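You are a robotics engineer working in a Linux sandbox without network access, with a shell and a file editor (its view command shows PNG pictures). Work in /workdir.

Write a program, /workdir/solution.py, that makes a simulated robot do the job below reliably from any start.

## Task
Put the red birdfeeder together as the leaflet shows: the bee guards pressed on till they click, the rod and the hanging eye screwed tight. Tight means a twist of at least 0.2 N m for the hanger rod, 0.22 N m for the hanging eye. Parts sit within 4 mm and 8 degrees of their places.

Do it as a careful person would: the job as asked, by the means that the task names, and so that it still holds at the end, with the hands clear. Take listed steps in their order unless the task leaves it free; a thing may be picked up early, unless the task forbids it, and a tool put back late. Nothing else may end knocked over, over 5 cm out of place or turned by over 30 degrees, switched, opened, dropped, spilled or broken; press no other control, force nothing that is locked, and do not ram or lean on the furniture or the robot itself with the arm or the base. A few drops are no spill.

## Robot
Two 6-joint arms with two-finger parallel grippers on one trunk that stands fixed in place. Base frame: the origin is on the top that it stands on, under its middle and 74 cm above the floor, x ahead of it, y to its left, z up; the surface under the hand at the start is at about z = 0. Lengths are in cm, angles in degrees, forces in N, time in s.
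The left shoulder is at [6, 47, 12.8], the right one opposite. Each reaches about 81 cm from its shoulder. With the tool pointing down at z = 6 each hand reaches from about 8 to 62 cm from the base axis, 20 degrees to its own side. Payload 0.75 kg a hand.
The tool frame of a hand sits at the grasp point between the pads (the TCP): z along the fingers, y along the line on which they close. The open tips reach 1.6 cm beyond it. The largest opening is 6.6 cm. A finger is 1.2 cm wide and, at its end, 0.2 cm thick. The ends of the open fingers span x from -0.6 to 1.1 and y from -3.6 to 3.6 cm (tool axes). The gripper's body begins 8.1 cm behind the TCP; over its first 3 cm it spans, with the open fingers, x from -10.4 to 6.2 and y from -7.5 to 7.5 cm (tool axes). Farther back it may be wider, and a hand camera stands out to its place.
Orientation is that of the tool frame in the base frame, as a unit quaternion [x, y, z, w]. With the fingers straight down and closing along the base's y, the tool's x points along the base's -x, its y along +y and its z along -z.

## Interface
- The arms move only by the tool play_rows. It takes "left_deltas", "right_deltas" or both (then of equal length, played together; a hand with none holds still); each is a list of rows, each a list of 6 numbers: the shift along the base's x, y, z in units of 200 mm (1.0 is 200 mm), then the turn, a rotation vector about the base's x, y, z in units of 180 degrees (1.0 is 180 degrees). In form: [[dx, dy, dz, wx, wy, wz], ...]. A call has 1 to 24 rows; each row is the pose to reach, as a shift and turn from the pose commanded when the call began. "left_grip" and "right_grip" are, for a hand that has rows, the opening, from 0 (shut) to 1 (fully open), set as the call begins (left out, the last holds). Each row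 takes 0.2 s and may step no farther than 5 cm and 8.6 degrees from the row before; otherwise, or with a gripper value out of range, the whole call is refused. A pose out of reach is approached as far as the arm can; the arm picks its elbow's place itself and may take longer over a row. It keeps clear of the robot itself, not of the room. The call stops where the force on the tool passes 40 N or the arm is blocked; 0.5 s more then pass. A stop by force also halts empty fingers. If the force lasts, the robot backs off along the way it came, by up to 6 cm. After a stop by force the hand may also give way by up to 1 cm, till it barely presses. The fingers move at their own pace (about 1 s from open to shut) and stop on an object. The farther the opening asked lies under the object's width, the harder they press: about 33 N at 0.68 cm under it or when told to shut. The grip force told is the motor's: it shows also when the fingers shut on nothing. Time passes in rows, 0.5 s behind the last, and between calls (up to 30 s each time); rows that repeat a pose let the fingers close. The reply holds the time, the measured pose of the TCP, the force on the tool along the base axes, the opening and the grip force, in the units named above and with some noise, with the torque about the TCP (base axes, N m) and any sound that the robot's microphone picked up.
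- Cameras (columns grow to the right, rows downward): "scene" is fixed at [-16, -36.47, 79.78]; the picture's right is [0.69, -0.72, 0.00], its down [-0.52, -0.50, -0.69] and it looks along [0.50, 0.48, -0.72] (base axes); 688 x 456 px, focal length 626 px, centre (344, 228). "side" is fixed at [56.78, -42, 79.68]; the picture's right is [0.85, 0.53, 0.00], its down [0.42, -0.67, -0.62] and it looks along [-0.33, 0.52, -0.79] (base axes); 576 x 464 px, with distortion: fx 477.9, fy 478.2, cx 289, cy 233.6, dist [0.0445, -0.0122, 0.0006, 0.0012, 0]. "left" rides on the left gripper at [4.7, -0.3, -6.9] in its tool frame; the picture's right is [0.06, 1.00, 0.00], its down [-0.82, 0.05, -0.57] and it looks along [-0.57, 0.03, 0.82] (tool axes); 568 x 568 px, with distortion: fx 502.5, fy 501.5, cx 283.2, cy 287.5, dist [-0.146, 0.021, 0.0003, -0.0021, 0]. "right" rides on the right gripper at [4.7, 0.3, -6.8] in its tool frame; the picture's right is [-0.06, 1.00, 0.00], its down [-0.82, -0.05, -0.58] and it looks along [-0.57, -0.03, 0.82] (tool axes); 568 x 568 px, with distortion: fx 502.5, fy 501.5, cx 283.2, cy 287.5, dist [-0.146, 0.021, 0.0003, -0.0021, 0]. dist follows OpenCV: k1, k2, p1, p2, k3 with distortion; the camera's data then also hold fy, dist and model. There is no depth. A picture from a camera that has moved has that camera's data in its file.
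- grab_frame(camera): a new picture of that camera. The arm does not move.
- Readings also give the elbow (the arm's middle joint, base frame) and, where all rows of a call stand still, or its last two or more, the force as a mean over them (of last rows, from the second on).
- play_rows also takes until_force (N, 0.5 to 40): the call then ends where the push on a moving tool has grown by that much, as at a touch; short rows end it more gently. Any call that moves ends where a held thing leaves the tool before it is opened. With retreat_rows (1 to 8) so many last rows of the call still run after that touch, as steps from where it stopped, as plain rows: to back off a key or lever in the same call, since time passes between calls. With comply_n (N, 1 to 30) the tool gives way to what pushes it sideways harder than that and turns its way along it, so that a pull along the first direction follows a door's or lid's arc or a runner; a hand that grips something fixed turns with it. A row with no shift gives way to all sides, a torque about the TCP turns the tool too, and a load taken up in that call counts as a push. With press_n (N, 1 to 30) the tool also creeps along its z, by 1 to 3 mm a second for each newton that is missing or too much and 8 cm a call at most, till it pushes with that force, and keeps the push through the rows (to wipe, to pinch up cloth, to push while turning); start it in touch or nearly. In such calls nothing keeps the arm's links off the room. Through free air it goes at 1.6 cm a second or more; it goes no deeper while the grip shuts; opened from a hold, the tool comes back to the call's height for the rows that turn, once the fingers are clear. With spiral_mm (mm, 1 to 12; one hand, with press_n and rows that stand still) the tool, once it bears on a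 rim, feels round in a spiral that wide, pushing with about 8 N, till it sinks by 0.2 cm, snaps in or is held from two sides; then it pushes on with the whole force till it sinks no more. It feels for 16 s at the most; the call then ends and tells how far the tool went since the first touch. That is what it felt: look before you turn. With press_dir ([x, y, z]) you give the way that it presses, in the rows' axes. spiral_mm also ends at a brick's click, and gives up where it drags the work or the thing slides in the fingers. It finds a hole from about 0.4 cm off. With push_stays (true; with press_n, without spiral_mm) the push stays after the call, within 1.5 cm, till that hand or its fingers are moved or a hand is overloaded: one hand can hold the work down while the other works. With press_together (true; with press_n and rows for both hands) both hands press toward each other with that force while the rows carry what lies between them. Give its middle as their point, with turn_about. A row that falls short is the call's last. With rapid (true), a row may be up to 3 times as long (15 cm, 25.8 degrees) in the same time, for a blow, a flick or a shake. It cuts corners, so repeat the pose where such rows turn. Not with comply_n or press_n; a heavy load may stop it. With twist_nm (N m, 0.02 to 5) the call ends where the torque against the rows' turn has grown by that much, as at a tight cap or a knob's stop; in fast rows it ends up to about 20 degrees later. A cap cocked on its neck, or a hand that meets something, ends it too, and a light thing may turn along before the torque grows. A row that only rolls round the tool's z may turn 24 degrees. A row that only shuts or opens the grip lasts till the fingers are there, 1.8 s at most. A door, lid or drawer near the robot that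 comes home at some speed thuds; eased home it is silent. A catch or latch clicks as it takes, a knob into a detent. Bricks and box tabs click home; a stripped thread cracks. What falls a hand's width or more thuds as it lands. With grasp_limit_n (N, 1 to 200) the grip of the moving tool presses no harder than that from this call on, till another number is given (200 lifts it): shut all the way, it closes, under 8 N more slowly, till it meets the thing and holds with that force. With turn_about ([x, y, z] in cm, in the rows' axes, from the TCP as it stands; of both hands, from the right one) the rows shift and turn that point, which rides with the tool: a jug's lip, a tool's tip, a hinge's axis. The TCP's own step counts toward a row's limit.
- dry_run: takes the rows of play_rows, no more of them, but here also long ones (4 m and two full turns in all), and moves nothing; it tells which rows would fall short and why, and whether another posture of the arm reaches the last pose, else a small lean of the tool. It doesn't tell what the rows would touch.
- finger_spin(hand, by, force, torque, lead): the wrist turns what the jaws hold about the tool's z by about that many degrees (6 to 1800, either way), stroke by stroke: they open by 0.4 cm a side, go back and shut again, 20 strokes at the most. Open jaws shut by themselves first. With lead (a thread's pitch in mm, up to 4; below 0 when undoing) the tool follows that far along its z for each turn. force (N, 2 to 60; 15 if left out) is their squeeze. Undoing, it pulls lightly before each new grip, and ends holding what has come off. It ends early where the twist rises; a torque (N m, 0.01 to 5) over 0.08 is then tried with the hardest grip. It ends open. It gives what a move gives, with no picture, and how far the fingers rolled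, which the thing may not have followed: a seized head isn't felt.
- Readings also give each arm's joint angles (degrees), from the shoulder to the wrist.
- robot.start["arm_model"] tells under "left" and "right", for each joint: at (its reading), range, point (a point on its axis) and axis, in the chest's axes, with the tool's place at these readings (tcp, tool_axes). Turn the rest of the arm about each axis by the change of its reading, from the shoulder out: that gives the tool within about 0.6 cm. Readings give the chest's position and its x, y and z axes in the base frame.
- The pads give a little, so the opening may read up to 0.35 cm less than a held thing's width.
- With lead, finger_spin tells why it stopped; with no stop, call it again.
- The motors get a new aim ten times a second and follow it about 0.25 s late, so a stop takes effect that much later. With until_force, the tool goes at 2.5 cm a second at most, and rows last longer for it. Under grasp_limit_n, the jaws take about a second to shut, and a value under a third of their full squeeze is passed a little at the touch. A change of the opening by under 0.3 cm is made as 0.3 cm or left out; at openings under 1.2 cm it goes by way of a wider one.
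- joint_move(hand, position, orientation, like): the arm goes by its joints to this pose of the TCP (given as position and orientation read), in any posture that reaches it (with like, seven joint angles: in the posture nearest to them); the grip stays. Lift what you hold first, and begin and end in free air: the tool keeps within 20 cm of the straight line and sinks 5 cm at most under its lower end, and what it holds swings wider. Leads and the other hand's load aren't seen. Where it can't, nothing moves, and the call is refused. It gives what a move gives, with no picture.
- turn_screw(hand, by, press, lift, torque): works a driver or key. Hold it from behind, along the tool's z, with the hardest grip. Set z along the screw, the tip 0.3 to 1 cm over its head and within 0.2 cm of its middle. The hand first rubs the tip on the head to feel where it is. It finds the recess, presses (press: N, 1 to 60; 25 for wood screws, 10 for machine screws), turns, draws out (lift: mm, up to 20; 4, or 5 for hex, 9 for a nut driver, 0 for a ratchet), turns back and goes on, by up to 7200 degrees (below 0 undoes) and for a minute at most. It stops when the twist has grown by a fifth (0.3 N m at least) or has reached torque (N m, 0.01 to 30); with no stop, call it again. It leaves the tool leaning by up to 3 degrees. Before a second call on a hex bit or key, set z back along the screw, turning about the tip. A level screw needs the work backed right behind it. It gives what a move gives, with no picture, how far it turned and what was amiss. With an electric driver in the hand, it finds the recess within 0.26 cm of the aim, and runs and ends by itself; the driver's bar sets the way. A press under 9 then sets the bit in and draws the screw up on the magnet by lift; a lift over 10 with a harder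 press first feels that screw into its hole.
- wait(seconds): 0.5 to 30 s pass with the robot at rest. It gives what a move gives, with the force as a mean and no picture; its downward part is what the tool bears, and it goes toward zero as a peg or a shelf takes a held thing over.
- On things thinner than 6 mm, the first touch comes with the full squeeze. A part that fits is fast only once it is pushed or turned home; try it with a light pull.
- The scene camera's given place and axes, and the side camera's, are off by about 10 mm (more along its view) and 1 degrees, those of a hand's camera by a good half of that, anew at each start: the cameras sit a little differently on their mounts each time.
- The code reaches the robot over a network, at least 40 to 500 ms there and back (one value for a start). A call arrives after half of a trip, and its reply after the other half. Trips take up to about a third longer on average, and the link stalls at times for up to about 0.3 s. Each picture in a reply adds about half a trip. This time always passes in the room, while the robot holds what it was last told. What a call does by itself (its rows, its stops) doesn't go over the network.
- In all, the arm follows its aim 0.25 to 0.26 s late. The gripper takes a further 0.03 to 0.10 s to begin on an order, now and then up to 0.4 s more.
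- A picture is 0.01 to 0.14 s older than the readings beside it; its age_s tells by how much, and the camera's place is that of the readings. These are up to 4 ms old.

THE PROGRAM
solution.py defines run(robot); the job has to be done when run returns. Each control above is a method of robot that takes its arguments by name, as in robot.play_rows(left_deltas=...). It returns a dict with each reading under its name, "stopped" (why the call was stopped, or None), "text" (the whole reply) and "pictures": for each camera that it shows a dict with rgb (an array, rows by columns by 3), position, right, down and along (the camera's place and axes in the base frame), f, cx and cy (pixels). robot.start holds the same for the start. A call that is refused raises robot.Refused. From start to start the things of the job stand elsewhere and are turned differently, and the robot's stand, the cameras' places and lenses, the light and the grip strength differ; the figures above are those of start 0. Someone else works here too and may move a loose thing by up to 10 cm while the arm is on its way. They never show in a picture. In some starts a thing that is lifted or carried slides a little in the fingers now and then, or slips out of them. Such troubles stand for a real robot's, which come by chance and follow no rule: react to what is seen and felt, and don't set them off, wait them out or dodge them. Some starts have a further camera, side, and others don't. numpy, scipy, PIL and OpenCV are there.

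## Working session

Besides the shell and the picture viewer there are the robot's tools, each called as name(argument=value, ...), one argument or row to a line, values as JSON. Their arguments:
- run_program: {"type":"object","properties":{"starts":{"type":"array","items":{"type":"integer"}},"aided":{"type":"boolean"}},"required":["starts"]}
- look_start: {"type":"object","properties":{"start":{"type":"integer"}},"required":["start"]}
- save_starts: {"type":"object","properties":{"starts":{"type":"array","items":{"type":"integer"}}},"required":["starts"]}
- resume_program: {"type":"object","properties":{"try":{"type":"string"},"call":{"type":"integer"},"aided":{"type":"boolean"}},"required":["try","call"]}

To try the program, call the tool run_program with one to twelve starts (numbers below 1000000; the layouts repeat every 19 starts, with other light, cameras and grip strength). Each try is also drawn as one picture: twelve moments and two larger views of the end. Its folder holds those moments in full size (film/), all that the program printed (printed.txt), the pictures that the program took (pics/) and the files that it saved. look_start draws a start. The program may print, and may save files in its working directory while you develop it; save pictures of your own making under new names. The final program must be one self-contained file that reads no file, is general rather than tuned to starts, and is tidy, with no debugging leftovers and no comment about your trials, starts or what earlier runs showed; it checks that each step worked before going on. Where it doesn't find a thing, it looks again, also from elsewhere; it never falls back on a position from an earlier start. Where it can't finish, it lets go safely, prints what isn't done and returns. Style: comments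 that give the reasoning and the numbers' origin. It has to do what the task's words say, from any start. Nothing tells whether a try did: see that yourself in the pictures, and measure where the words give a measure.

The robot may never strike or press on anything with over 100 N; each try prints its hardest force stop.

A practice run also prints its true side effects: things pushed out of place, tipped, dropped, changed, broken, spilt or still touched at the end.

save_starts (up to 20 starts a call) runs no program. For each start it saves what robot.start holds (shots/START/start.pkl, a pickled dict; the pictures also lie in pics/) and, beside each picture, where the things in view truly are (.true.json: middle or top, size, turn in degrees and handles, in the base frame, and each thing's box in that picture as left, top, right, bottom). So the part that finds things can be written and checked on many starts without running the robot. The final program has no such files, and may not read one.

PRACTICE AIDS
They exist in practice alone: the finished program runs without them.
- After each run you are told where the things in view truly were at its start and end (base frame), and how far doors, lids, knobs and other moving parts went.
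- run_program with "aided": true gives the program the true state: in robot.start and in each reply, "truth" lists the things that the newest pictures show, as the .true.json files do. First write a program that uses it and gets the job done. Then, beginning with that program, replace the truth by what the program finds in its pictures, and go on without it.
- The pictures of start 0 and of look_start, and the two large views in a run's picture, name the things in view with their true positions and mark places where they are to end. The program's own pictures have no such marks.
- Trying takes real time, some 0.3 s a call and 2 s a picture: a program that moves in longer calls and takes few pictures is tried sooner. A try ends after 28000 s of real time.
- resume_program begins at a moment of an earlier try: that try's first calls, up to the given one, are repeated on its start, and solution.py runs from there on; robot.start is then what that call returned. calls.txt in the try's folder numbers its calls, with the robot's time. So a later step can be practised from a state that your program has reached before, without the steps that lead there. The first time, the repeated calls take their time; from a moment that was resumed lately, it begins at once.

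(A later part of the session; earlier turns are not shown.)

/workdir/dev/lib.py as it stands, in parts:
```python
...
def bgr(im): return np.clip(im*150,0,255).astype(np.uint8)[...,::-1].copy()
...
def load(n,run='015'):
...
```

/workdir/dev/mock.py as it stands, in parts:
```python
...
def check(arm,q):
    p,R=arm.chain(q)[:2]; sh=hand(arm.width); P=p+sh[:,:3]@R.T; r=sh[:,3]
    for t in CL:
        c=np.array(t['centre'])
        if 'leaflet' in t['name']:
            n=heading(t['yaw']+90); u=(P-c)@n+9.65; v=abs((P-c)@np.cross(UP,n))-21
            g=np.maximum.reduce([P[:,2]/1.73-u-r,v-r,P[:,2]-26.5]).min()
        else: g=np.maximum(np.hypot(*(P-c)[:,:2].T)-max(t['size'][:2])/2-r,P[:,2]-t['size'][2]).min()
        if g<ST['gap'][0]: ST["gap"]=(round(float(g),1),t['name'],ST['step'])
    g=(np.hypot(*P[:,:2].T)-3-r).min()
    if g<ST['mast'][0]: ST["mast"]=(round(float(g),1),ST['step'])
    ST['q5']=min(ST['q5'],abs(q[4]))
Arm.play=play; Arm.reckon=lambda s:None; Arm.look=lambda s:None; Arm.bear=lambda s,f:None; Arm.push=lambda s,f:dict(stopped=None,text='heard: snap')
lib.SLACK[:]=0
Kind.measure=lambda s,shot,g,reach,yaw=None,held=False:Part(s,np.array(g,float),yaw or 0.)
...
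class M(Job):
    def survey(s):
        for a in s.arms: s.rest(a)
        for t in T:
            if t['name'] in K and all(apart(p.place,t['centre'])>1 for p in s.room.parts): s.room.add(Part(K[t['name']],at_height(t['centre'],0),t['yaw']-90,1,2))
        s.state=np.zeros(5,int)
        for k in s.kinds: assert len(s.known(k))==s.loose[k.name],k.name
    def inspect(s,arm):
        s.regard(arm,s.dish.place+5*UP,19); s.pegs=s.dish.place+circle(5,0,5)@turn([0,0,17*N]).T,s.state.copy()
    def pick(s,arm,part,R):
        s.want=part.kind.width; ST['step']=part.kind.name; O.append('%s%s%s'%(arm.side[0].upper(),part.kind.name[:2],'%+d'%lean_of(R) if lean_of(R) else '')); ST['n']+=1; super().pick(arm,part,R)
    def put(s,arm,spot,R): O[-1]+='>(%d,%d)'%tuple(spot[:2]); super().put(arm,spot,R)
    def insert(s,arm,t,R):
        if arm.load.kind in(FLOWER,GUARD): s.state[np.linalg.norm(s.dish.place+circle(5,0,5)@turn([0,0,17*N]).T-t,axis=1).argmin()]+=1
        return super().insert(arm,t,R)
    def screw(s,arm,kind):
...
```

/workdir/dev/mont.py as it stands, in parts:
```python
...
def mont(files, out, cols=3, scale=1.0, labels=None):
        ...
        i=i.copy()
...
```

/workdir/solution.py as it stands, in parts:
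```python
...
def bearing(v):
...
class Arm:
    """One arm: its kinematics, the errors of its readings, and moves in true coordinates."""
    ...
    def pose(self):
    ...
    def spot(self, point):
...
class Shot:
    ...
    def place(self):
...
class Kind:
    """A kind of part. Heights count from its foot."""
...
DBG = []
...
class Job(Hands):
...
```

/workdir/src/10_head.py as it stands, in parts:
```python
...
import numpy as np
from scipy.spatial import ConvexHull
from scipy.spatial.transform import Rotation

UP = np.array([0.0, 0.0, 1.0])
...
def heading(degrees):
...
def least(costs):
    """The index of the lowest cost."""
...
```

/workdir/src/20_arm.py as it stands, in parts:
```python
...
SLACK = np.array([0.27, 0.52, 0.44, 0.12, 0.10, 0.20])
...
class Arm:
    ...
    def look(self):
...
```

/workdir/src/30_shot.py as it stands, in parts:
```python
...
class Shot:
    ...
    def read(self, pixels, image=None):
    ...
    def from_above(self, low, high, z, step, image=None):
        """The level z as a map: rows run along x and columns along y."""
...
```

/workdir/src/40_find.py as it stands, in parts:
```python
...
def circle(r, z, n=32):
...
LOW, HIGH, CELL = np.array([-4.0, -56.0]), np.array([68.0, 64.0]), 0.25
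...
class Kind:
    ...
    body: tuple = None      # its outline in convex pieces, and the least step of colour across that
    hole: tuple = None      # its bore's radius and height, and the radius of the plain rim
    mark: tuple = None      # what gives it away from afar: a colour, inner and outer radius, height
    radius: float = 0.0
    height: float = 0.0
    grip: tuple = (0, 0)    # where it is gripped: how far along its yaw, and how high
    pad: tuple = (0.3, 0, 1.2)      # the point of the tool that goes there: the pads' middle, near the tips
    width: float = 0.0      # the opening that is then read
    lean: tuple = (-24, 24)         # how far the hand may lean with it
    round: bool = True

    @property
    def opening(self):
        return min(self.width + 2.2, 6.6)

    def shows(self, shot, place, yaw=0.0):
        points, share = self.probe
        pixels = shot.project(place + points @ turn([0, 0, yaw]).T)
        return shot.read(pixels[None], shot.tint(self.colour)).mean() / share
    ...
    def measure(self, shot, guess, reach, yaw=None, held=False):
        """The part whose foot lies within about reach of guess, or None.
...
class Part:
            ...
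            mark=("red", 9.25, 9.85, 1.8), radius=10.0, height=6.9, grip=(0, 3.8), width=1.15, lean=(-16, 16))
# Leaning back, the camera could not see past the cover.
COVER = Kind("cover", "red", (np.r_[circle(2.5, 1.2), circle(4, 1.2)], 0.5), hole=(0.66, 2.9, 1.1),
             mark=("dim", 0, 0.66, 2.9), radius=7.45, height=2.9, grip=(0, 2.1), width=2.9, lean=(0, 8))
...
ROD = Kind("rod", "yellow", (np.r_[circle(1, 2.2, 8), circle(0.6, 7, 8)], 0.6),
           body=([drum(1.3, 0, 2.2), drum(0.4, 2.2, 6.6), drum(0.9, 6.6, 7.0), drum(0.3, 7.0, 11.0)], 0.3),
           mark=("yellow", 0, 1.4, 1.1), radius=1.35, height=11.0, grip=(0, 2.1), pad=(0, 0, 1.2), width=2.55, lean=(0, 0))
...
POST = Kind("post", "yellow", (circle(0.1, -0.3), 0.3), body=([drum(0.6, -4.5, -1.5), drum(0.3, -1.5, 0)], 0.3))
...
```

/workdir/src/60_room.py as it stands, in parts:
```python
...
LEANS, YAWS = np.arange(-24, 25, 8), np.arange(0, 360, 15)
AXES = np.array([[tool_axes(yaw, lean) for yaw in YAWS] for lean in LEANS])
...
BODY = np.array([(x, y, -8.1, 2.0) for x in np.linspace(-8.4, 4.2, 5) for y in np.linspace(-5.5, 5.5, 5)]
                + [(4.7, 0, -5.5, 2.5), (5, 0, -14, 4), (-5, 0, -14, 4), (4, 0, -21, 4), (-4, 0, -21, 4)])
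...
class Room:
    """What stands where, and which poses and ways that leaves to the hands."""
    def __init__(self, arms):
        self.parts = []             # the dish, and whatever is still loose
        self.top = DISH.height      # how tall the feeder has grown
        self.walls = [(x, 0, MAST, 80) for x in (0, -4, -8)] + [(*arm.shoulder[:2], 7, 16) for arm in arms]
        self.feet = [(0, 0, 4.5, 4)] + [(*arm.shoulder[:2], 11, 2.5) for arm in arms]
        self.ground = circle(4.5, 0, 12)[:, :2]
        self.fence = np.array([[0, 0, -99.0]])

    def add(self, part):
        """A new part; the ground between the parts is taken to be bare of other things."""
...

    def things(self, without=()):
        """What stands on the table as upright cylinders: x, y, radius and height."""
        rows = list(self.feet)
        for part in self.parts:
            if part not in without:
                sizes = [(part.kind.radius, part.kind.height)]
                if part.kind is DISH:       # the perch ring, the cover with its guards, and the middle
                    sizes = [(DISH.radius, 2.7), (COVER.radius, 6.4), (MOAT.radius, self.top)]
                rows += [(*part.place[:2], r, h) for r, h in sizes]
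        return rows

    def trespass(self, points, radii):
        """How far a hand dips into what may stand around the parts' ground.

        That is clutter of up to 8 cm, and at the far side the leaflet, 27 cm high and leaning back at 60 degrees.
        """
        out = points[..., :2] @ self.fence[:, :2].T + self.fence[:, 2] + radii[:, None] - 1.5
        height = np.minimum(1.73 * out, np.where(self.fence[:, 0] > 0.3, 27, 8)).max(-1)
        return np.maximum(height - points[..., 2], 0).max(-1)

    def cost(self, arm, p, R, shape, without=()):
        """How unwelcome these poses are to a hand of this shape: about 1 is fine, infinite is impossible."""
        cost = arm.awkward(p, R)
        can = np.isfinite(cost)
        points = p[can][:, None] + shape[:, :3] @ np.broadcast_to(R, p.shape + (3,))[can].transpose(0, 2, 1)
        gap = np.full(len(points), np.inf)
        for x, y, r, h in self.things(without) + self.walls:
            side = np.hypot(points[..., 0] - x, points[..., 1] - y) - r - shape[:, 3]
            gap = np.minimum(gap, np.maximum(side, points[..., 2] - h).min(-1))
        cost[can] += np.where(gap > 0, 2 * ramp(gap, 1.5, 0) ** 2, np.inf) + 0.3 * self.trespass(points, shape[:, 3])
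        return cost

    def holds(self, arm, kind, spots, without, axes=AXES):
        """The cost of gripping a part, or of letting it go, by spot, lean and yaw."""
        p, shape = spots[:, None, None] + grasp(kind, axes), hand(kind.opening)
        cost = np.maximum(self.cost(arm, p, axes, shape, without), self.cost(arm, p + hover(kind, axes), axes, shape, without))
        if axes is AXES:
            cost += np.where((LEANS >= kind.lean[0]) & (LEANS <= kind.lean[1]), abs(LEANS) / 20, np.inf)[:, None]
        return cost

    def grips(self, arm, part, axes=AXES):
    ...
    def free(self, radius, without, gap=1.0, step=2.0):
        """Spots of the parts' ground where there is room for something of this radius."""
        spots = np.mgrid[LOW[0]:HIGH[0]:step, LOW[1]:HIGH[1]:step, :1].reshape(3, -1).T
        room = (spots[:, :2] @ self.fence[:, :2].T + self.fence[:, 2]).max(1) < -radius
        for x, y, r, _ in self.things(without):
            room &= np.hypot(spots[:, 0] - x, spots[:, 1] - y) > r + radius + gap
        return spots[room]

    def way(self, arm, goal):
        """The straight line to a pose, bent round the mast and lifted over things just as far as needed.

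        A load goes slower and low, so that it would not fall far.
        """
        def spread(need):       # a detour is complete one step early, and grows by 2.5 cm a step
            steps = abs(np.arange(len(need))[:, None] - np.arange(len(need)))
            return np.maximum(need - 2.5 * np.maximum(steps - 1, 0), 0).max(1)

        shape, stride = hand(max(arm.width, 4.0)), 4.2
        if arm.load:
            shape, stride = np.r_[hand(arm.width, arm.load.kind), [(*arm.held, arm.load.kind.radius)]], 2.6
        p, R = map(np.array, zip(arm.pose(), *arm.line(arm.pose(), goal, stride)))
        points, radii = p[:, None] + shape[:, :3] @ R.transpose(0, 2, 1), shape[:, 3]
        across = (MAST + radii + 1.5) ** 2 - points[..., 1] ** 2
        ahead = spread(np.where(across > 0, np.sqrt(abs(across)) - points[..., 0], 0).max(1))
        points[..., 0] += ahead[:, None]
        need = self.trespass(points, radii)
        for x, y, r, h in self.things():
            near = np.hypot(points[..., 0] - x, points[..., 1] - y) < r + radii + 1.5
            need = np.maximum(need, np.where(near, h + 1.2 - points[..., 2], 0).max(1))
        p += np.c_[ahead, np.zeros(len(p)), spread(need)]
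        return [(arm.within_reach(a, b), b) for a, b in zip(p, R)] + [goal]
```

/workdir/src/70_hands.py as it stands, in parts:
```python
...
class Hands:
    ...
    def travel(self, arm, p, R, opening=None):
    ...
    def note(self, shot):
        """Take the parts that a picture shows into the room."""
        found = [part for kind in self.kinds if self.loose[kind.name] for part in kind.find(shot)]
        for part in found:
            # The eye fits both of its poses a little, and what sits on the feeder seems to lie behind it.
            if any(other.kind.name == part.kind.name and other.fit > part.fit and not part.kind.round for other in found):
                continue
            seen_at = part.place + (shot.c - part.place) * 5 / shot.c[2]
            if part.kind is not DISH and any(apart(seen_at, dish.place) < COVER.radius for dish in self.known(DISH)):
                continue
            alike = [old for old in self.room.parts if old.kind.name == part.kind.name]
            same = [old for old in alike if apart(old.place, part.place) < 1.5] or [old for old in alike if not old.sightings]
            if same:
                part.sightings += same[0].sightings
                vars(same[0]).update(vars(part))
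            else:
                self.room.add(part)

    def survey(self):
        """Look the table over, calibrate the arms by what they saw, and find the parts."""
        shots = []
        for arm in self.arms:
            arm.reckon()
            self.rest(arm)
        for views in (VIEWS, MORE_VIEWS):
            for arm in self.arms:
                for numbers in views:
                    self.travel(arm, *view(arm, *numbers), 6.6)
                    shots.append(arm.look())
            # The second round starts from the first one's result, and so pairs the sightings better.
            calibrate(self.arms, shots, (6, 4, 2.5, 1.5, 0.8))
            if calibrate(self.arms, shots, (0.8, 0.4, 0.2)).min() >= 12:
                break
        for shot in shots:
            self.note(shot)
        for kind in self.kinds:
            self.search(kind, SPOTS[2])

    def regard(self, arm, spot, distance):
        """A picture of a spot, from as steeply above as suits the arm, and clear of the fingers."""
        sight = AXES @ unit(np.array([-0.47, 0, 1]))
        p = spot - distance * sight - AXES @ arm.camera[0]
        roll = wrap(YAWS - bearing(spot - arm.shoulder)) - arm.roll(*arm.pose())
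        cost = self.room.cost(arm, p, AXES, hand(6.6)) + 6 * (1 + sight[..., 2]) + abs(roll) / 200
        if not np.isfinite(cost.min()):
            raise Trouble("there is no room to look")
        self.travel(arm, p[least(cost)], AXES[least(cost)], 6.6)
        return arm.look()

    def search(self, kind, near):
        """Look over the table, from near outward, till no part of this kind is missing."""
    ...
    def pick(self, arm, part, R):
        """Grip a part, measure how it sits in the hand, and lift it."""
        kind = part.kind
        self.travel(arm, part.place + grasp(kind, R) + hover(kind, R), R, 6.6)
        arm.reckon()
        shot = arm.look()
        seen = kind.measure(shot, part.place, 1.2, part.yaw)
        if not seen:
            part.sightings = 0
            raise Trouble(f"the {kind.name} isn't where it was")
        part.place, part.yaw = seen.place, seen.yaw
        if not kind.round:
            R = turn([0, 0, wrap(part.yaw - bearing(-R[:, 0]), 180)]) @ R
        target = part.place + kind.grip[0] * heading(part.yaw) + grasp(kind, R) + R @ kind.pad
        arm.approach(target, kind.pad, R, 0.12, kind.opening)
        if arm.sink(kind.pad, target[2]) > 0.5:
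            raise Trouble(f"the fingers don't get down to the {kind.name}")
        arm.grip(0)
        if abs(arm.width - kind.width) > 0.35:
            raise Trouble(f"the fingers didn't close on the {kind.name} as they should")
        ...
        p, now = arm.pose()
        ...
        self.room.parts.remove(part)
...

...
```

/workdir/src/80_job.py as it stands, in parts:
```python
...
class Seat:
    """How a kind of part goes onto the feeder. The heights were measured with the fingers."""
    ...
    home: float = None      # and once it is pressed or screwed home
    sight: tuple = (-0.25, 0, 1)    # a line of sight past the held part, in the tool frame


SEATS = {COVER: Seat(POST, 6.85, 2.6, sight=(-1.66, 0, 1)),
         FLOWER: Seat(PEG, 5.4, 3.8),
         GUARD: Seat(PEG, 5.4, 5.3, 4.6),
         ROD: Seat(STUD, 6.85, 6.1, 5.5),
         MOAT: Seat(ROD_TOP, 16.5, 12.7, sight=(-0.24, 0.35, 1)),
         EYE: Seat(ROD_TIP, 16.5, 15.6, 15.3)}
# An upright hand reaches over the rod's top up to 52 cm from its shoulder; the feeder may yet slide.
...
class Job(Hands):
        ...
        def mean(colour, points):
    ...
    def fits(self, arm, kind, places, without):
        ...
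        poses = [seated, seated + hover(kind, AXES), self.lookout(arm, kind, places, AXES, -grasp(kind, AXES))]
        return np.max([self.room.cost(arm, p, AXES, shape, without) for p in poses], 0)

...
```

```bash
cd /workdir/dev && cat > t13.py <<'E'
from lib import *
ims=[]
for n in range(19,31):
    A,S,T=load(n); S=[s for s in S if s.tag=='s']
    lo,hi=np.array([-4,-60.]),np.array([76,64.]); c=0.5
    V=np.array([s.from_above(lo,hi,0,c) for s in S]); m=V.mean(-1)
    best=np.where(m>0,abs(m-1)+np.ptp(V,axis=-1)*2,9).argmin(0)
    im=bgr(np.take_along_axis(V,best[None,...,None],0)[0])
    bare=(np.ptp(V,axis=-1)<0.12*m)&(m>0.65)&(m<1.12)
    k=np.ones((3,3),np.uint8)
    bare=np.array([cv2.morphologyEx(cv2.medianBlur(b.astype(np.uint8),3),cv2.MORPH_OPEN,np.ones((5,5),np.uint8)) for b in bare]).max(0)
    im[bare==0]=im[bare==0]*0.8+np.array([50,0,0])
    cs,_=cv2.findContours(bare,cv2.RETR_LIST,cv2.CHAIN_APPROX_NONE); cv2.drawContours(im,cs,-1,(0,255,0),1)
    ims.append(cv2.resize(im[::-1,::-1],None,fx=1.6,fy=1.6))
mont(ims,'out/a.png',4,1,list(range(12)))
E
OMP_NUM_THREADS=1 python t13.py
```

```text
(no output)
```

View /workdir/dev/out/a.png

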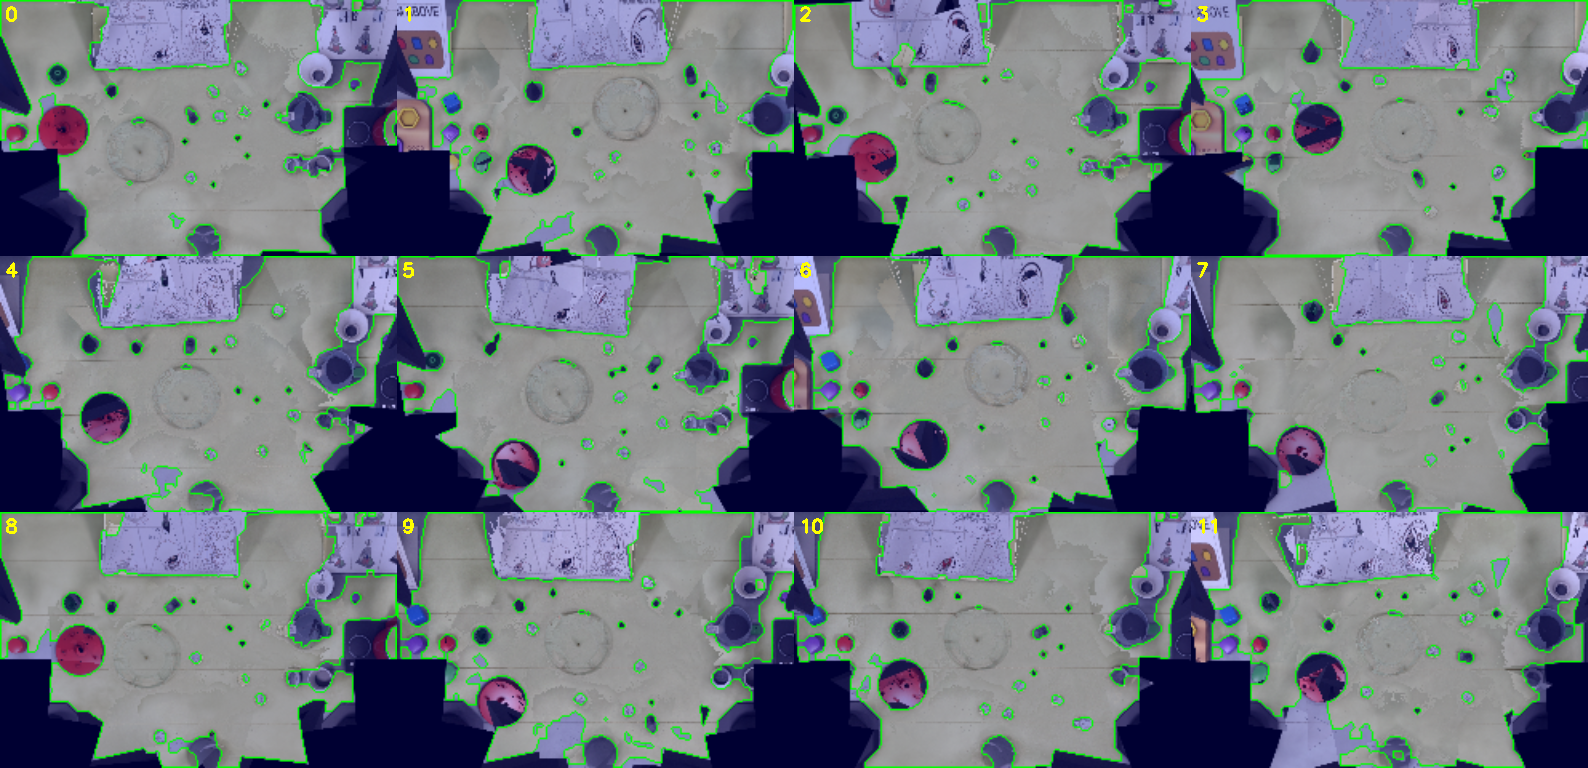

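```bash
cd /workdir && python - <<'E'
s=open('src/60_room.py').read()
a=s.index("        self.ground = circle(4.5"); b=s.index("    def things(")
s=s[:a]+'''        self.bare = np.zeros(np.rint((HIGH - LOW) / CELL).astype(int), np.uint8)        # table seen with nothing on it
        self.clutter = np.zeros(self.bare.shape, np.float32)        # how high other things may stand

    def chart(self, shots):
        """Mark where pictures show the bare table, and reckon with other things everywhere else.

        They are taken as 7 cm high. What runs on to the far edge is a leaflet, which leans
        back at 60 degrees and is 27 cm high.
        """
        def morph(image, how, size):
            return cv2.morphologyEx(image, how, np.ones((int(size / CELL) + 1,) * 2, np.uint8))

        for shot in shots:
            rgb = shot.from_above(LOW, HIGH, 0, CELL)
            light = rgb.mean(-1)
            grey = (np.ptp(rgb, axis=-1) < 0.12 * light) & (light > 0.65) & (light < 1.12)
            self.bare |= morph(cv2.medianBlur(grey.astype(np.uint8), 7), cv2.MORPH_OPEN, 2.5)
        for part in self.parts:
            row, column = self.cells(part.place)
            cv2.circle(self.bare, (int(column), int(row)), int((part.kind.radius + 1) / CELL), 1, -1)
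        taken = morph(1 - self.bare, cv2.MORPH_OPEN, 3)
        leaflet = np.minimum.accumulate(morph(taken, cv2.MORPH_CLOSE, 4)[::-1])[::-1]
        height = np.where(leaflet, np.minimum(1.73 * CELL * leaflet.cumsum(0), 27), 7 * taken)
        self.clutter = morph(height.astype(np.float32), cv2.MORPH_DILATE, 4)        # by the radius of the hand's points

    def cells(self, points):
        cells = np.clip(np.rint((points[..., :2] - LOW) / CELL).astype(int), 0, np.array(self.bare.shape) - 1)
        return cells[..., 0], cells[..., 1]

'''+s[b:]
a=s.index("    def trespass("); b=s.index("    def cost(")
s=s[:a]+'''    def trespass(self, points):
        """How far the points of a hand dip into what may stand there."""
        return np.maximum(self.clutter[self.cells(points)] - points[..., 2], 0).max(-1)

'''+s[b:]
s=s.replace("+ 0.3 * self.trespass(points, shape[:, 3])","+ 0.6 * self.trespass(points[:, :len(BODY)] - UP)")
s=s.replace('''        """Spots of the parts' ground where there is room for something of this radius."""''','''        """Spots of the bare table where there is room for something of this radius."""''')
s=s.replace('''        room = (spots[:, :2] @ self.fence[:, :2].T + self.fence[:, 2]).max(1) < -radius
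''','''        room = self.trespass(spots[:, None] + circle(radius, 0)) == 0
''')
s=s.replace("need = self.trespass(points, radii)","need = self.trespass(points - UP)")
s=s.replace('''        if axes is AXES:
            cost += np.where((LEANS >= kind.lean[0]) & (LEANS <= kind.lean[1]), abs(LEANS) / 20, np.inf)[:, None]
        return cost
''','''        if axes is AXES:
            cost += np.where(abs(LEANS) <= (0 if kind is ROD else 24), abs(LEANS) / 20, np.inf)[:, None]
        return cost
''')
s=s.replace('''lean and yaw."""
        p, shape = spots''','''lean and yaw. The tall rod allows no lean."""
        p, shape = spots''')
open('src/60_room.py','w').write(s)
s=open('src/10_head.py').read().replace("from scipy.spatial import ConvexHull\n","")
open('src/10_head.py','w').write(s)
s=open('src/40_find.py').read()
import re
s=s.replace("    lean: tuple = (-24, 24)         # how far the hand may lean with it\n","")
s=re.sub(r", lean=\(-?\d+, \d+\)","",s).replace("# Leaning back, the camera could not see past the cover.\n","")
open('src/40_find.py','w').write(s)
s=open('src/70_hands.py').read()
s=s.replace("self.room.add(part)","self.room.parts.append(part)")
s=s.replace('''        for shot in shots:
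            self.note(shot)
''','''        for shot in shots:
            self.note(shot)
        self.room.chart(shots)
''')
s=s.replace('''        self.travel(arm, p[least(cost)], AXES[least(cost)], 6.6)
        return arm.look()''','''        self.travel(arm, p[least(cost)], AXES[least(cost)], 6.6)
        shot = arm.look()
        self.room.chart([shot])
        return shot''')
s=s.replace('''        shot = arm.look()
        seen = kind.measure(shot, part.place, 1.2, part.yaw)''','''        shot = arm.look()
        self.room.chart([shot])
        seen = kind.measure(shot, part.place, 1.2, part.yaw)''')
open('src/70_hands.py','w').write(s)
s=open('src/80_job.py').read()
s=s.replace('''    sight: tuple = (-0.25, 0, 1)    # a line of sight past the held part, in the tool frame
''','''    lean: tuple = (-24, 24)         # how far the hand may lean
    sight: tuple = (-0.25, 0, 1)    # a line of sight past the held part, in the tool frame
''')
s=s.replace('''SEATS = {COVER: Seat(POST, 6.85, 2.6, sight=(-1.66, 0, 1)),''','''# Leaning back, the camera could not see past the cover; leaning more with a guard, the tips would meet its flower.
SEATS = {COVER: Seat(POST, 6.85, 2.6, lean=(0, 8), sight=(-1.66, 0, 1)),''')
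s=s.replace("5.3, 4.6)","5.3, 4.6, lean=(-16, 16))").replace("6.1, 5.5)","6.1, 5.5, lean=(0, 0))").replace("15.6, 15.3)","15.6, 15.3, lean=(0, 0))")
s=s.replace('''        return np.max([self.room.cost(arm, p, AXES, shape, without) for p in poses], 0)''','''        cost = np.max([self.room.cost(arm, p, AXES, shape, without) for p in poses], 0)
        cost[:, (LEANS < SEATS[kind].lean[0]) | (LEANS > SEATS[kind].lean[1])] = np.inf
        return cost''')
open('src/80_job.py','w').write(s)

s=open('dev/mock.py').read()
s=s.replace("s.room.add(Part(","s.room.parts.append(Part(")
s=s.replace("        s.state=np.zeros(5,int)\n","""        s.state=np.zeros(5,int)
        if N<12: CH(s.room,[x for x in load(N+19)[1] if x.tag=='s'])
        else:
            g=np.mgrid[LOW[0]:HIGH[0]:CELL,LOW[1]:HIGH[1]:CELL,:1].transpose(1,2,3,0)[:,:,0]; s.room.bare[:]=1
            for t in CL:
                d=g-t['centre']
                if 'leaflet' in t['name']: n=heading(t['yaw']+90); s.room.bare[(d@n>-9.65)&(abs(d@np.cross(UP,n))<21)]=0
                else: s.room.bare[np.hypot(d[...,0],d[...,1])<min(t['size'][:2])/2]=0
            CH(s.room,[])
""")
s=s.replace("lib.SLACK[:]=0","lib.SLACK[:]=0; CH=Room.chart; Room.chart=lambda s,x:None")
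s=s.replace("-max(t['size'][:2])/2-r","-min(t['size'][:2])/2-r")
open('dev/mock.py','w').write(s)
E
cd dev; (OMP_NUM_THREADS=1 timeout 570 python mock.py 0 1 2 3 4 5 6 7 8 9 > out/m1.txt 2>&1 & OMP_NUM_THREADS=1 timeout 570 python mock.py 10 11 12 13 14 15 16 17 18 > out/m2.txt 2>&1; wait; cat out/m1.txt out/m2.txt | cut -c1-330)
```

```text
0 17 (0.6, 'birdfeeder leaflet', 'flower') (6.8, 'bee guard') q5 27 1838 16s Lco Rfl-24 Lfl+24 Lfl+16 Lfl Rfl>(28,0) Lfl Lbe+16 Lbe+16 Lbe Lbe Rbe>(28,0) Lbe Lro Lmo Ley-32>(38,6) Ley
1 19 (3.4, 'juicing bowl', 'flower') (1.1, 'bee guard') q5 20 1937 11s Rdi>(38,-10) Lco>(18,12) Rco+8 Rfl Rfl Rfl Rfl Rfl Rbe Rbe-8 Rbe Rbe Rbe Lro>(24,0) Rro Lmo>(26,0) Rmo Rey-32>(52,-28) Rey
2 17 (-0.8, 'birdfeeder leaflet', 'eye') (4.1, 'flower') q5 31 1788 14s Lco Rfl+24 Lfl+8 Lfl+8 Lfl Lfl Lbe+16 Lbe+8 Lbe Lbe Rbe>(22,-2) Lbe Lro Lmo Ley>(50,22) Ley-32>(48,22) Ley
3 17 (4.3, 'juicing bowl', 'bee guard') (1.4, 'flower') q5 13 1872 9s Rdi>(33,-6) Lco+8 Lfl+16 Rfl Rfl Rfl Rfl Rbe Rbe Rbe Rbe Rbe Lro>(20,0) Rro Lmo+24 Rey-32>(18,-6) Rey
4 17 (1.1, 'birdfeeder leaflet', 'eye') (2.3, 'flower') q5 27 1786 15s Lco Rfl+8 Rfl Rfl+16 Rfl+16 Lfl Rbe Rbe Rbe+16 Rbe+16 Rbe>(18,-2) Lbe Lro Lmo Ley+8>(46,10) Ley-32>(44,12) Ley
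5 16 (-0.2, 'juicing bowl', 'eye') (3.8, 'bee guard') q5 28 1739 16s Lco Rfl+16 Lfl+16 Lfl+8 Lfl Lfl Rbe+16 Lbe+8 Lbe Lbe Rbe>(28,0) Lbe Lro Lmo Rey-32>(26,0) Ley
6 17 (-0.5, 'birdfeeder leaflet', 'eye') (2.1, 'bee guard') q5 24 1975 8s Ldi+8>(35,7) Lco Rfl+8 Rfl+16 Rfl+16 Rfl+24 Lfl+16 Rbe+8 Rbe+16 Rbe+16 Lbe+8 Lbe Lro Lmo Rey+16>(22,-12) Rey-32>(22,-2) Ley
7 15 (3.1, 'juicing bowl', 'bee guard') (3.2, 'flower') q5 28 1666 4s Lco Rfl Rfl Rfl+16 Lfl+24 Lfl+8 Rbe Rbe+8 Rbe+16 Rbe-16 Lbe Lro Lmo Rey-32>(18,-4) Ley
8 20 (-0.0, 'juicing bowl', 'flower') (0.7, 'bee guard') q5 24 2115 36s Lco Rfl+24 Lfl+24 Lfl+16 Lfl Lfl Lbe+8 Rbe>(28,0) Lbe Rbe>(28,0) Lbe Rbe+8>(32,2) Lbe Rbe-24>(12,-4) Lbe Lro Lmo Ley>(46,14) Ley-32>(46,14) Ley
9 15 (-0.6, 'birdfeeder leaflet', 'flower') (1.5, 'eye') q5 30 1770 5s Lco Rfl+8 Rfl+8 Lfl Lfl Lfl-8 Rbe+8 Rbe+8 Rbe+16 Lbe+16 Lbe Lro Lmo Rey-32>(12,-4) Ley
10 16 (0.2, 'birdfeeder leaflet', 'rod') (1.6, 'flower') q5 27 1851 8s Lco Rfl Rfl+16 Lfl Lfl Lfl Rbe+8 Rbe+16 Rbe+16 Lbe+16 Lbe Lro Lmo Rey>(18,-10) Rey-32>(14,-4) Ley
11 16 (3.6, 'juicing bowl', 'bee guard') (3.7, 'eye') q5 21 1714 4s Ldi>(32,5) Lco Rfl Rfl Rfl+8 Rfl+16 Lfl Rbe Rbe Rbe+16 Lbe+8 Lbe Lro Lmo Rey-32>(18,-2) Ley
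12 15 (1.1, 'birdfeeder leaflet', 'flower') (1.0, 'bee guard') q5 26 1815 5s Lco Rfl+24 Rfl+8 Rfl+24 Lfl Lfl Rbe+8 Rbe+8 Rbe-16 Lbe+8 Lbe Lro Lmo Rey-32>(22,-2) Ley
13 16 (13.3, 'blue square cover', 'rod') (1.5, 'eye') q5 32 1678 8s Rdi>(26,2) Lco Rfl Rfl Rfl Rfl Rfl+8 Rbe Rbe Rbe Rbe+16 Rbe+8 Lro Lmo+8 Rey-32>(12,-6) Ley
14 17 (4.2, 'foam sieve', 'bee guard') (4.2, 'flower') q5 25 1782 22s Lco Lfl+16 Lfl+8 Lfl Lfl Lfl Lbe+8 Lbe Lbe Rbe>(22,-2) Lbe Rbe>(28,0) Lbe Lro Lmo Rey-32>(34,2) Ley
15 15 (3.8, 'foam sieve', 'bee guard') (4.0, 'flower') q5 28 1660 5s Lco Rfl+8 Rfl+16 Rfl+24 Lfl Lfl Rbe Rbe+16 Rbe+16 Lbe+8 Lbe+16 Lro Lmo Rey-32>(42,10) Ley
16 18 (9.0, 'red round cover', 'moat') (1.5, 'bee guard') q5 27 1848 19s Ldi>(32,5) Lco Rfl Rfl Rfl+16 Lfl+8 Lfl Rbe Rbe Rbe+16 Rbe+16 Rbe>(12,-4) Lbe Lro Lmo Rey>(16,-12) Rey-32>(18,-4) Ley
17 17 (2.6, 'foam sieve', 'flower') (4.4, 'bee guard') q5 27 1862 27s Lco Rfl+24 Rfl+24 Lfl+16 Lfl Lfl Lbe+16 Lbe Lbe Rbe+8>(32,2) Lbe Rbe>(28,0) Lbe Lro Lmo Ley-32>(42,8) Ley
18 16 (5.1, 'foam sieve', 'bee guard') (1.5, 'flower') q5 33 1838 17s Lco Rfl+16 Lfl+16 Lfl Lfl Lfl Rbe+16 Rbe+16 Lbe Lbe Rbe>(16,-4) Lbe Lro Lmo Rey-32>(42,10) Ley
```

```bash
cd /workdir && sed -i 's/cv2.MORPH_DILATE, 4)        # by the radius of the hand.s points/cv2.MORPH_DILATE, 6)        # to 3 cm around/' src/60_room.py && cat > dev/trace.py <<'E'


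# ===== development only: logging and resuming =====
import pickle as _pk, sys as _sys, io as _io, zlib as _z, base64 as _b64, traceback as _tb, time as _time
np.set_printoptions(precision=2, suppress=True, linewidth=250)
_f = open('log.txt', 'w'); _S = dict(call=0, clock=0, truth=[], all={}); _SHOTS = []; RESUME = None
def say(*a): print(*a, file=_f, flush=True)
_print = print
def print(*a, **k):
    if 'file' not in k: say('PRINT', _S['call'], *a)
    _print(*a, **k)
class _Proxy:
    def __init__(s, r): s.r = r; s.start = r.start; s.Refused = r.Refused
    def __getattr__(s, n):
        def f(**k):
            _S['call'] += 1
            try: o = getattr(s.r, n)(**k)
            except s.Refused as e: say('   REFUSED', n, str(e)[:200]); raise
            _S['clock'] = o.get('clock', _S['clock'])
            if o.get('truth'): _S['truth'] = o['truth']
            return o
        return f
def _extra(o): return [l[:170] for l in o['text'].split('\n') if l.strip() and not l.startswith(('left_', 'right_', 'chest', 'clock', 'left joints', 'right joints'))]
_TN = {'dish': 'nectar dish', 'cover': 'feeder cover', 'flower': 'feeder flower', 'bee guard': 'bee guard', 'rod': 'hanger rod', 'moat': 'ant moat', 'eye': 'hanging eye'}
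def _tr(name, near):
    L = sorted([t for t in _S['truth'] if t['name'] == _TN.get(name)], key=lambda t: np.linalg.norm(np.array(t['centre']) - near))
    return 'T%s y%.0f t%.0f' % (np.array([*L[0]['centre'][:2], L[0]['foot_top_z'][0]]), L[0]['yaw'], L[0]['tilt']) if L else ''
def _who(n=2):
    fr = _sys._getframe(n); names = []
    while fr and len(names) < 2:
        if fr.f_code.co_name not in ('go', 'follow', 'move', 'g', 'f') and not fr.f_code.co_name.startswith('_'): names.append(fr.f_code.co_name)
        fr = fr.f_back
    return '<'.join(names)
_play0 = Arm.play
def _play(self, rows, opening=None, **k):
    o = _play0(self, rows, opening, **k); p, R = self.pose()
    L = ('foot %s %s' % (self.spot(self.held), _tr(self.load.kind.name, self.spot(self.held)))) if self.load else ''
    say('  %d %.0f' % (_S['call'], _S['clock']), self.side[0], _who(), p, 'tl', np.round(R[:2, 2] * 57.3, 1), 'y%.0f' % bearing(-R[:, 0]), 'F', self.force, 'Tz%.2f' % self.torque[2], 'w%.2f' % self.width, L, k or '', *_extra(o))
    return o
Arm.play = _play
_look0 = Arm.look
def _look(self):
    s = _look0(self); s.call = _S['call']
    _SHOTS.append(dict(call=_S['call'], tag=_who(), side=self.side, q=self.q.copy(), errors=self.errors.copy(), width=self.width, truth=_S['truth'],
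                       load=self.load and (self.load.kind.name, self.load.yaw, self.held, self.upright)))
    _pk.dump(_SHOTS, open('shots.pkl', 'wb')); return s
Arm.look = _look
_meas0 = Kind.measure
def _meas(self, shot, guess, reach, yaw=None, held=False):
    DBG.clear(); r = _meas0(self, shot, guess, reach, yaw, held)
    if _sys._getframe(1).f_code.co_name != 'find':
        say('  MEAS', shot.call, _who(), self.name, 'held' * held, 'guess', np.array(guess), '->', None if r is None else (r.place - guess)[:2], '' if r is None or self.round else 'yaw %.0f/%.0f' % (r.yaw, yaw),
            ' '.join('%s:%s' % (d[1], ','.join('%.2f' % x for x in d[2:])) for d in DBG), _tr(self.name if self.name in _TN else 'dish', guess))
        _SHOTS[-1].setdefault('meas', []).append((next(k for k, v in globals().items() if v is self), np.array(guess), reach, yaw, held)); _pk.dump(_SHOTS, open('shots.pkl', 'wb'))
    return r
Kind.measure = _meas
def _wrap(cls, name, show=None):
    f0 = getattr(cls, name)
    def g(self, *a, **k):
        say('>', name, _S['call'], *[x.side if isinstance(x, Arm) else x.name if isinstance(x, Kind) else '%s%s' % (x.kind.name, x.place) if isinstance(x, Part) else
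                                     ('lean%.0f' % -np.degrees(np.arcsin(x[2, 0])) if x.shape == (3, 3) else x if x.shape == (3,) else '') if isinstance(x, np.ndarray) else '' for x in a])
        r = f0(self, *a, **k)
        if show: say('<', name, show(self, r))
        return r
    setattr(cls, name, g)
for _n in ('pick', 'put', 'sight', 'screw', 'recover', 'search'): _wrap(Job, _n)
for _n in ('insert', 'press'): _wrap(Job, _n, lambda s, r: r)
_wrap(Job, 'inspect', lambda s, r: (s.pegs and s.pegs[1], DBG[-1:] if s.pegs else ''))
_wrap(Job, 'survey', lambda s, r: ([a.errors for a in s.arms], [(p.kind.name, p.place[:2], p.sightings) for p in s.room.parts]))
_cal0 = calibrate
def calibrate(*a):
    r = _cal0(*a); say('CAL', r); return r
class _P(_pk.Pickler):
    def persistent_id(s, o):
        if isinstance(o, _Proxy): return 'robot'
        if isinstance(o, Kind) or (isinstance(o, type) and o in (Arm, Room, Part, Job)): return next(k for k, v in globals().items() if v is o)
_persist0 = Job.persist
def _persist(self, step, *a):
    _S['step'] = _S.get('step', -1) + 1
    if RESUME and _S['step'] < RESUME[0]: return True
    if RESUME and _S['step'] == RESUME[0]:
        rb = self.arms[0].robot; u = _pk.Unpickler(_io.BytesIO(_z.decompress(_b64.b64decode(RESUME[2])))); u.persistent_load = lambda k: rb if k == 'robot' else globals()[k]
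        vars(self).update(u.load()); _S['call'] = RESUME[1]
    if STOP is not None and _S['step'] >= STOP: return True
    b = _io.BytesIO(); _P(b).dump(vars(self)); open('state_%02d_%d.z' % (_S['step'], _S['call']), 'wb').write(_z.compress(b.getvalue()))
    say('STEP', _S['step'], step.__name__, 'call', _S['call'], 'clock', _S['clock'])
    return _persist0(self, step, *a)
Job.persist = _persist
STOP = None
_run0 = run
def run(robot):
    if RESUME: robot.start.update(_pk.loads(_z.decompress(_b64.b64decode(RESUME[3]))))
    _pk.dump({k: ({c: {x: y for x, y in p.items() if x != 'rgb'} for c, p in v.items()} if k == 'pictures' else v) for k, v in robot.start.items()}, open('start.pkl', 'wb'))
    try: _run0(_Proxy(robot))
    except Exception: say(_tb.format_exc()); raise
    say('END', _S['call'], _S['clock'])
E
cat > build.sh <<'E'
#!/bin/bash
# ./build.sh            -> final program
# ./build.sh dev [STOP] -> with logging (stop before step STOP)
# ./build.sh resume RUNDIR STEP [STOP] -> with logging, resuming at a step's saved state (prints the call to resume from)
cd /workdir
if [ -z "$1" ]; then cat src/*.py | grep -v DBG > solution.py
else cat src/*.py dev/trace.py > solution.py
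  if [ "$1" = dev ] && [ -n "$2" ]; then echo "STOP = $2" >> solution.py; fi
  if [ "$1" = resume ]; then python3 - "$2" "$3" "$4" >> solution.py <<'P'
import sys,glob,base64,zlib
d,step,stop=sys.argv[1:]
f=glob.glob(f'runs/{d}/state_{int(step):02d}_*.z')[0]; call=int(f[:-2].split('_')[-1])
print('RESUME = (%d, %d, %r, %r)'%(int(step),call,base64.b64encode(open(f,'rb').read()),base64.b64encode(zlib.compress(open(f'runs/{d}/start.pkl','rb').read()))))
if stop: print('STOP =',stop)
print('resume from call',call,file=sys.stderr)
P
  fi
fi
python3 -m py_compile solution.py
E
./build.sh dev 5
```

```text
(no output)
```

run_program(
  starts=[19,25],
  aided=true,
)

```text
start 19: the program ran to its end; ended at 255 s after 175 calls; force stops 0; side effects: none; picture: runs/016_start19/film.png
truly, at the start (base frame, cm): nectar dish middle [28.1, 19.8, 3.4], turned -5.0 degrees; feeder cover middle [35.0, 43.7, 1.5], turned 90.0 degrees; feeder flower middle [19.9, 4.1, 0.7], turned -106.0 degrees; feeder flower middle [53.5, -11.8, 0.7], turned -121.0 degrees; feeder flower middle [40.1, -12.5, 0.7], turned -47.0 degrees; feeder flower middle [46.6, -3.1, 0.7], turned -19.0 degrees; feeder flower middle [38.8, -5.3, 0.7], turned -101.0 degrees; ant moat middle [51.4, 45.4, 1.3], turned 118.0 degrees; bee guard middle [31.4, 5.7, 0.9], turned -106.0 degrees; bee guard middle [18.1, -3.0, 0.9], turned -1.0 degrees; bee guard middle [26.8, -13.6, 0.9], turned -170.0 degrees; bee guard middle [42.7, -19.5, 0.9], turned 169.0 degrees; bee guard middle [32.5, -10.8, 0.9], turned -152.0 degrees; hanger rod middle [46.8, 28.6, 5.5], turned 54.0 degrees; hanging eye middle [39.7, 3.8, 1.2], turned 116.0 degrees; foam sieve middle [24.0, -28.0, 1.4], turned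 -90.0 degrees
truly, at the end (base frame, cm): nectar dish middle [27.8, 19.8, 3.4], turned -6.0 degrees; feeder cover middle [27.7, 19.8, 4.1], turned 40.0 degrees; feeder flower middle [19.9, 4.1, 0.7], turned -106.0 degrees; feeder flower middle [26.0, 5.7, 0.7], turned 29.0 degrees; feeder flower middle [25.1, 15.6, 4.5], turned 51.0 degrees; feeder flower middle [32.4, 21.7, 4.5], turned -19.0 degrees; feeder flower middle [38.8, -5.3, 0.7], turned -101.0 degrees; ant moat middle [51.4, 45.4, 1.3], turned 118.0 degrees; bee guard middle [31.4, 5.7, 0.9], turned -106.0 degrees; bee guard middle [18.1, -3.0, 0.9], turned -1.0 degrees; bee guard middle [26.8, -13.6, 0.9], turned -170.0 degrees; bee guard middle [42.7, -19.5, 0.9], turned 169.0 degrees; bee guard middle [32.5, -10.8, 0.9], turned -152.0 degrees; hanger rod middle [46.8, 28.6, 5.5], turned 54.0 degrees; hanging eye middle [39.7, 3.8, 1.2], turned 116.0 degrees; juicer base middle [34.0, -58.0, 7.6], turned -90.0 degrees
Trouble: the flower doesn't go on.
The feeder is put together.

start 25: the program ran to its end; ended at 237 s after 142 calls; force stops 0; side effects: none; picture: runs/016_start25/film.png
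truly, at the start (base frame, cm): nectar dish middle [38.1, -0.2, 3.4], turned 177.0 degrees; feeder cover middle [16.9, 23.0, 1.5], turned -18.0 degrees; feeder flower middle [48.3, -25.3, 0.7], turned 59.0 degrees; feeder flower middle [23.1, -14.6, 0.7], turned -19.0 degrees; feeder flower middle [36.1, -14.9, 0.7], turned 97.0 degrees; feeder flower middle [22.9, -35.3, 0.7], turned 111.0 degrees; feeder flower middle [30.8, -20.8, 0.7], turned -147.0 degrees; ant moat middle [40.1, 22.4, 1.3], turned 128.0 degrees; bee guard middle [22.1, 4.8, 0.9], turned 58.0 degrees; bee guard middle [47.8, -14.6, 0.9], turned 46.0 degrees; bee guard middle [40.8, -28.9, 0.9], turned 60.0 degrees; bee guard middle [6.2, -11.5, 0.9], turned -98.0 degrees; bee guard middle [37.7, -22.4, 0.9], turned -100.0 degrees; hanger rod middle [47.7, 13.7, 5.5], turned 119.0 degrees; hanging eye middle [56.8, -21.7, 1.2], turned 110.0 degrees; birdfeeder leaflet middle [64.8, 4.5, 13.3], turned -86.0 degrees
truly, at the end (base frame, cm): nectar dish middle [34.9, 7.3, 3.4], turned -108.0 degrees; feeder cover middle [34.9, 7.3, 4.1], turned -23.0 degrees; feeder flower middle [32.9, 2.8, 4.5], turned 85.0 degrees; feeder flower middle [23.1, -14.6, 0.7], turned -19.0 degrees; feeder flower middle [29.9, 7.8, 4.5], turned 141.0 degrees; feeder flower middle [22.9, -35.3, 0.7], turned 111.0 degrees; feeder flower middle [31.3, -13.3, 0.7], turned -146.0 degrees; ant moat middle [40.1, 22.4, 1.3], turned 128.0 degrees; bee guard middle [22.1, 4.8, 0.9], turned 58.0 degrees; bee guard middle [47.8, -14.6, 0.9], turned 46.0 degrees; bee guard middle [40.8, -28.9, 0.9], turned 60.0 degrees; bee guard middle [6.2, -11.5, 0.9], turned -98.0 degrees; bee guard middle [37.7, -22.4, 0.9], turned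 -100.0 degrees; hanger rod middle [47.7, 13.7, 5.5], turned 119.0 degrees; hanging eye middle [56.8, -21.7, 1.2], turned 110.0 degrees; juicing bowl middle [39.5, -46.3, 3.1], turned -90.0 degrees
Trouble: the flower isn't where it was.
The feeder is put together.
```

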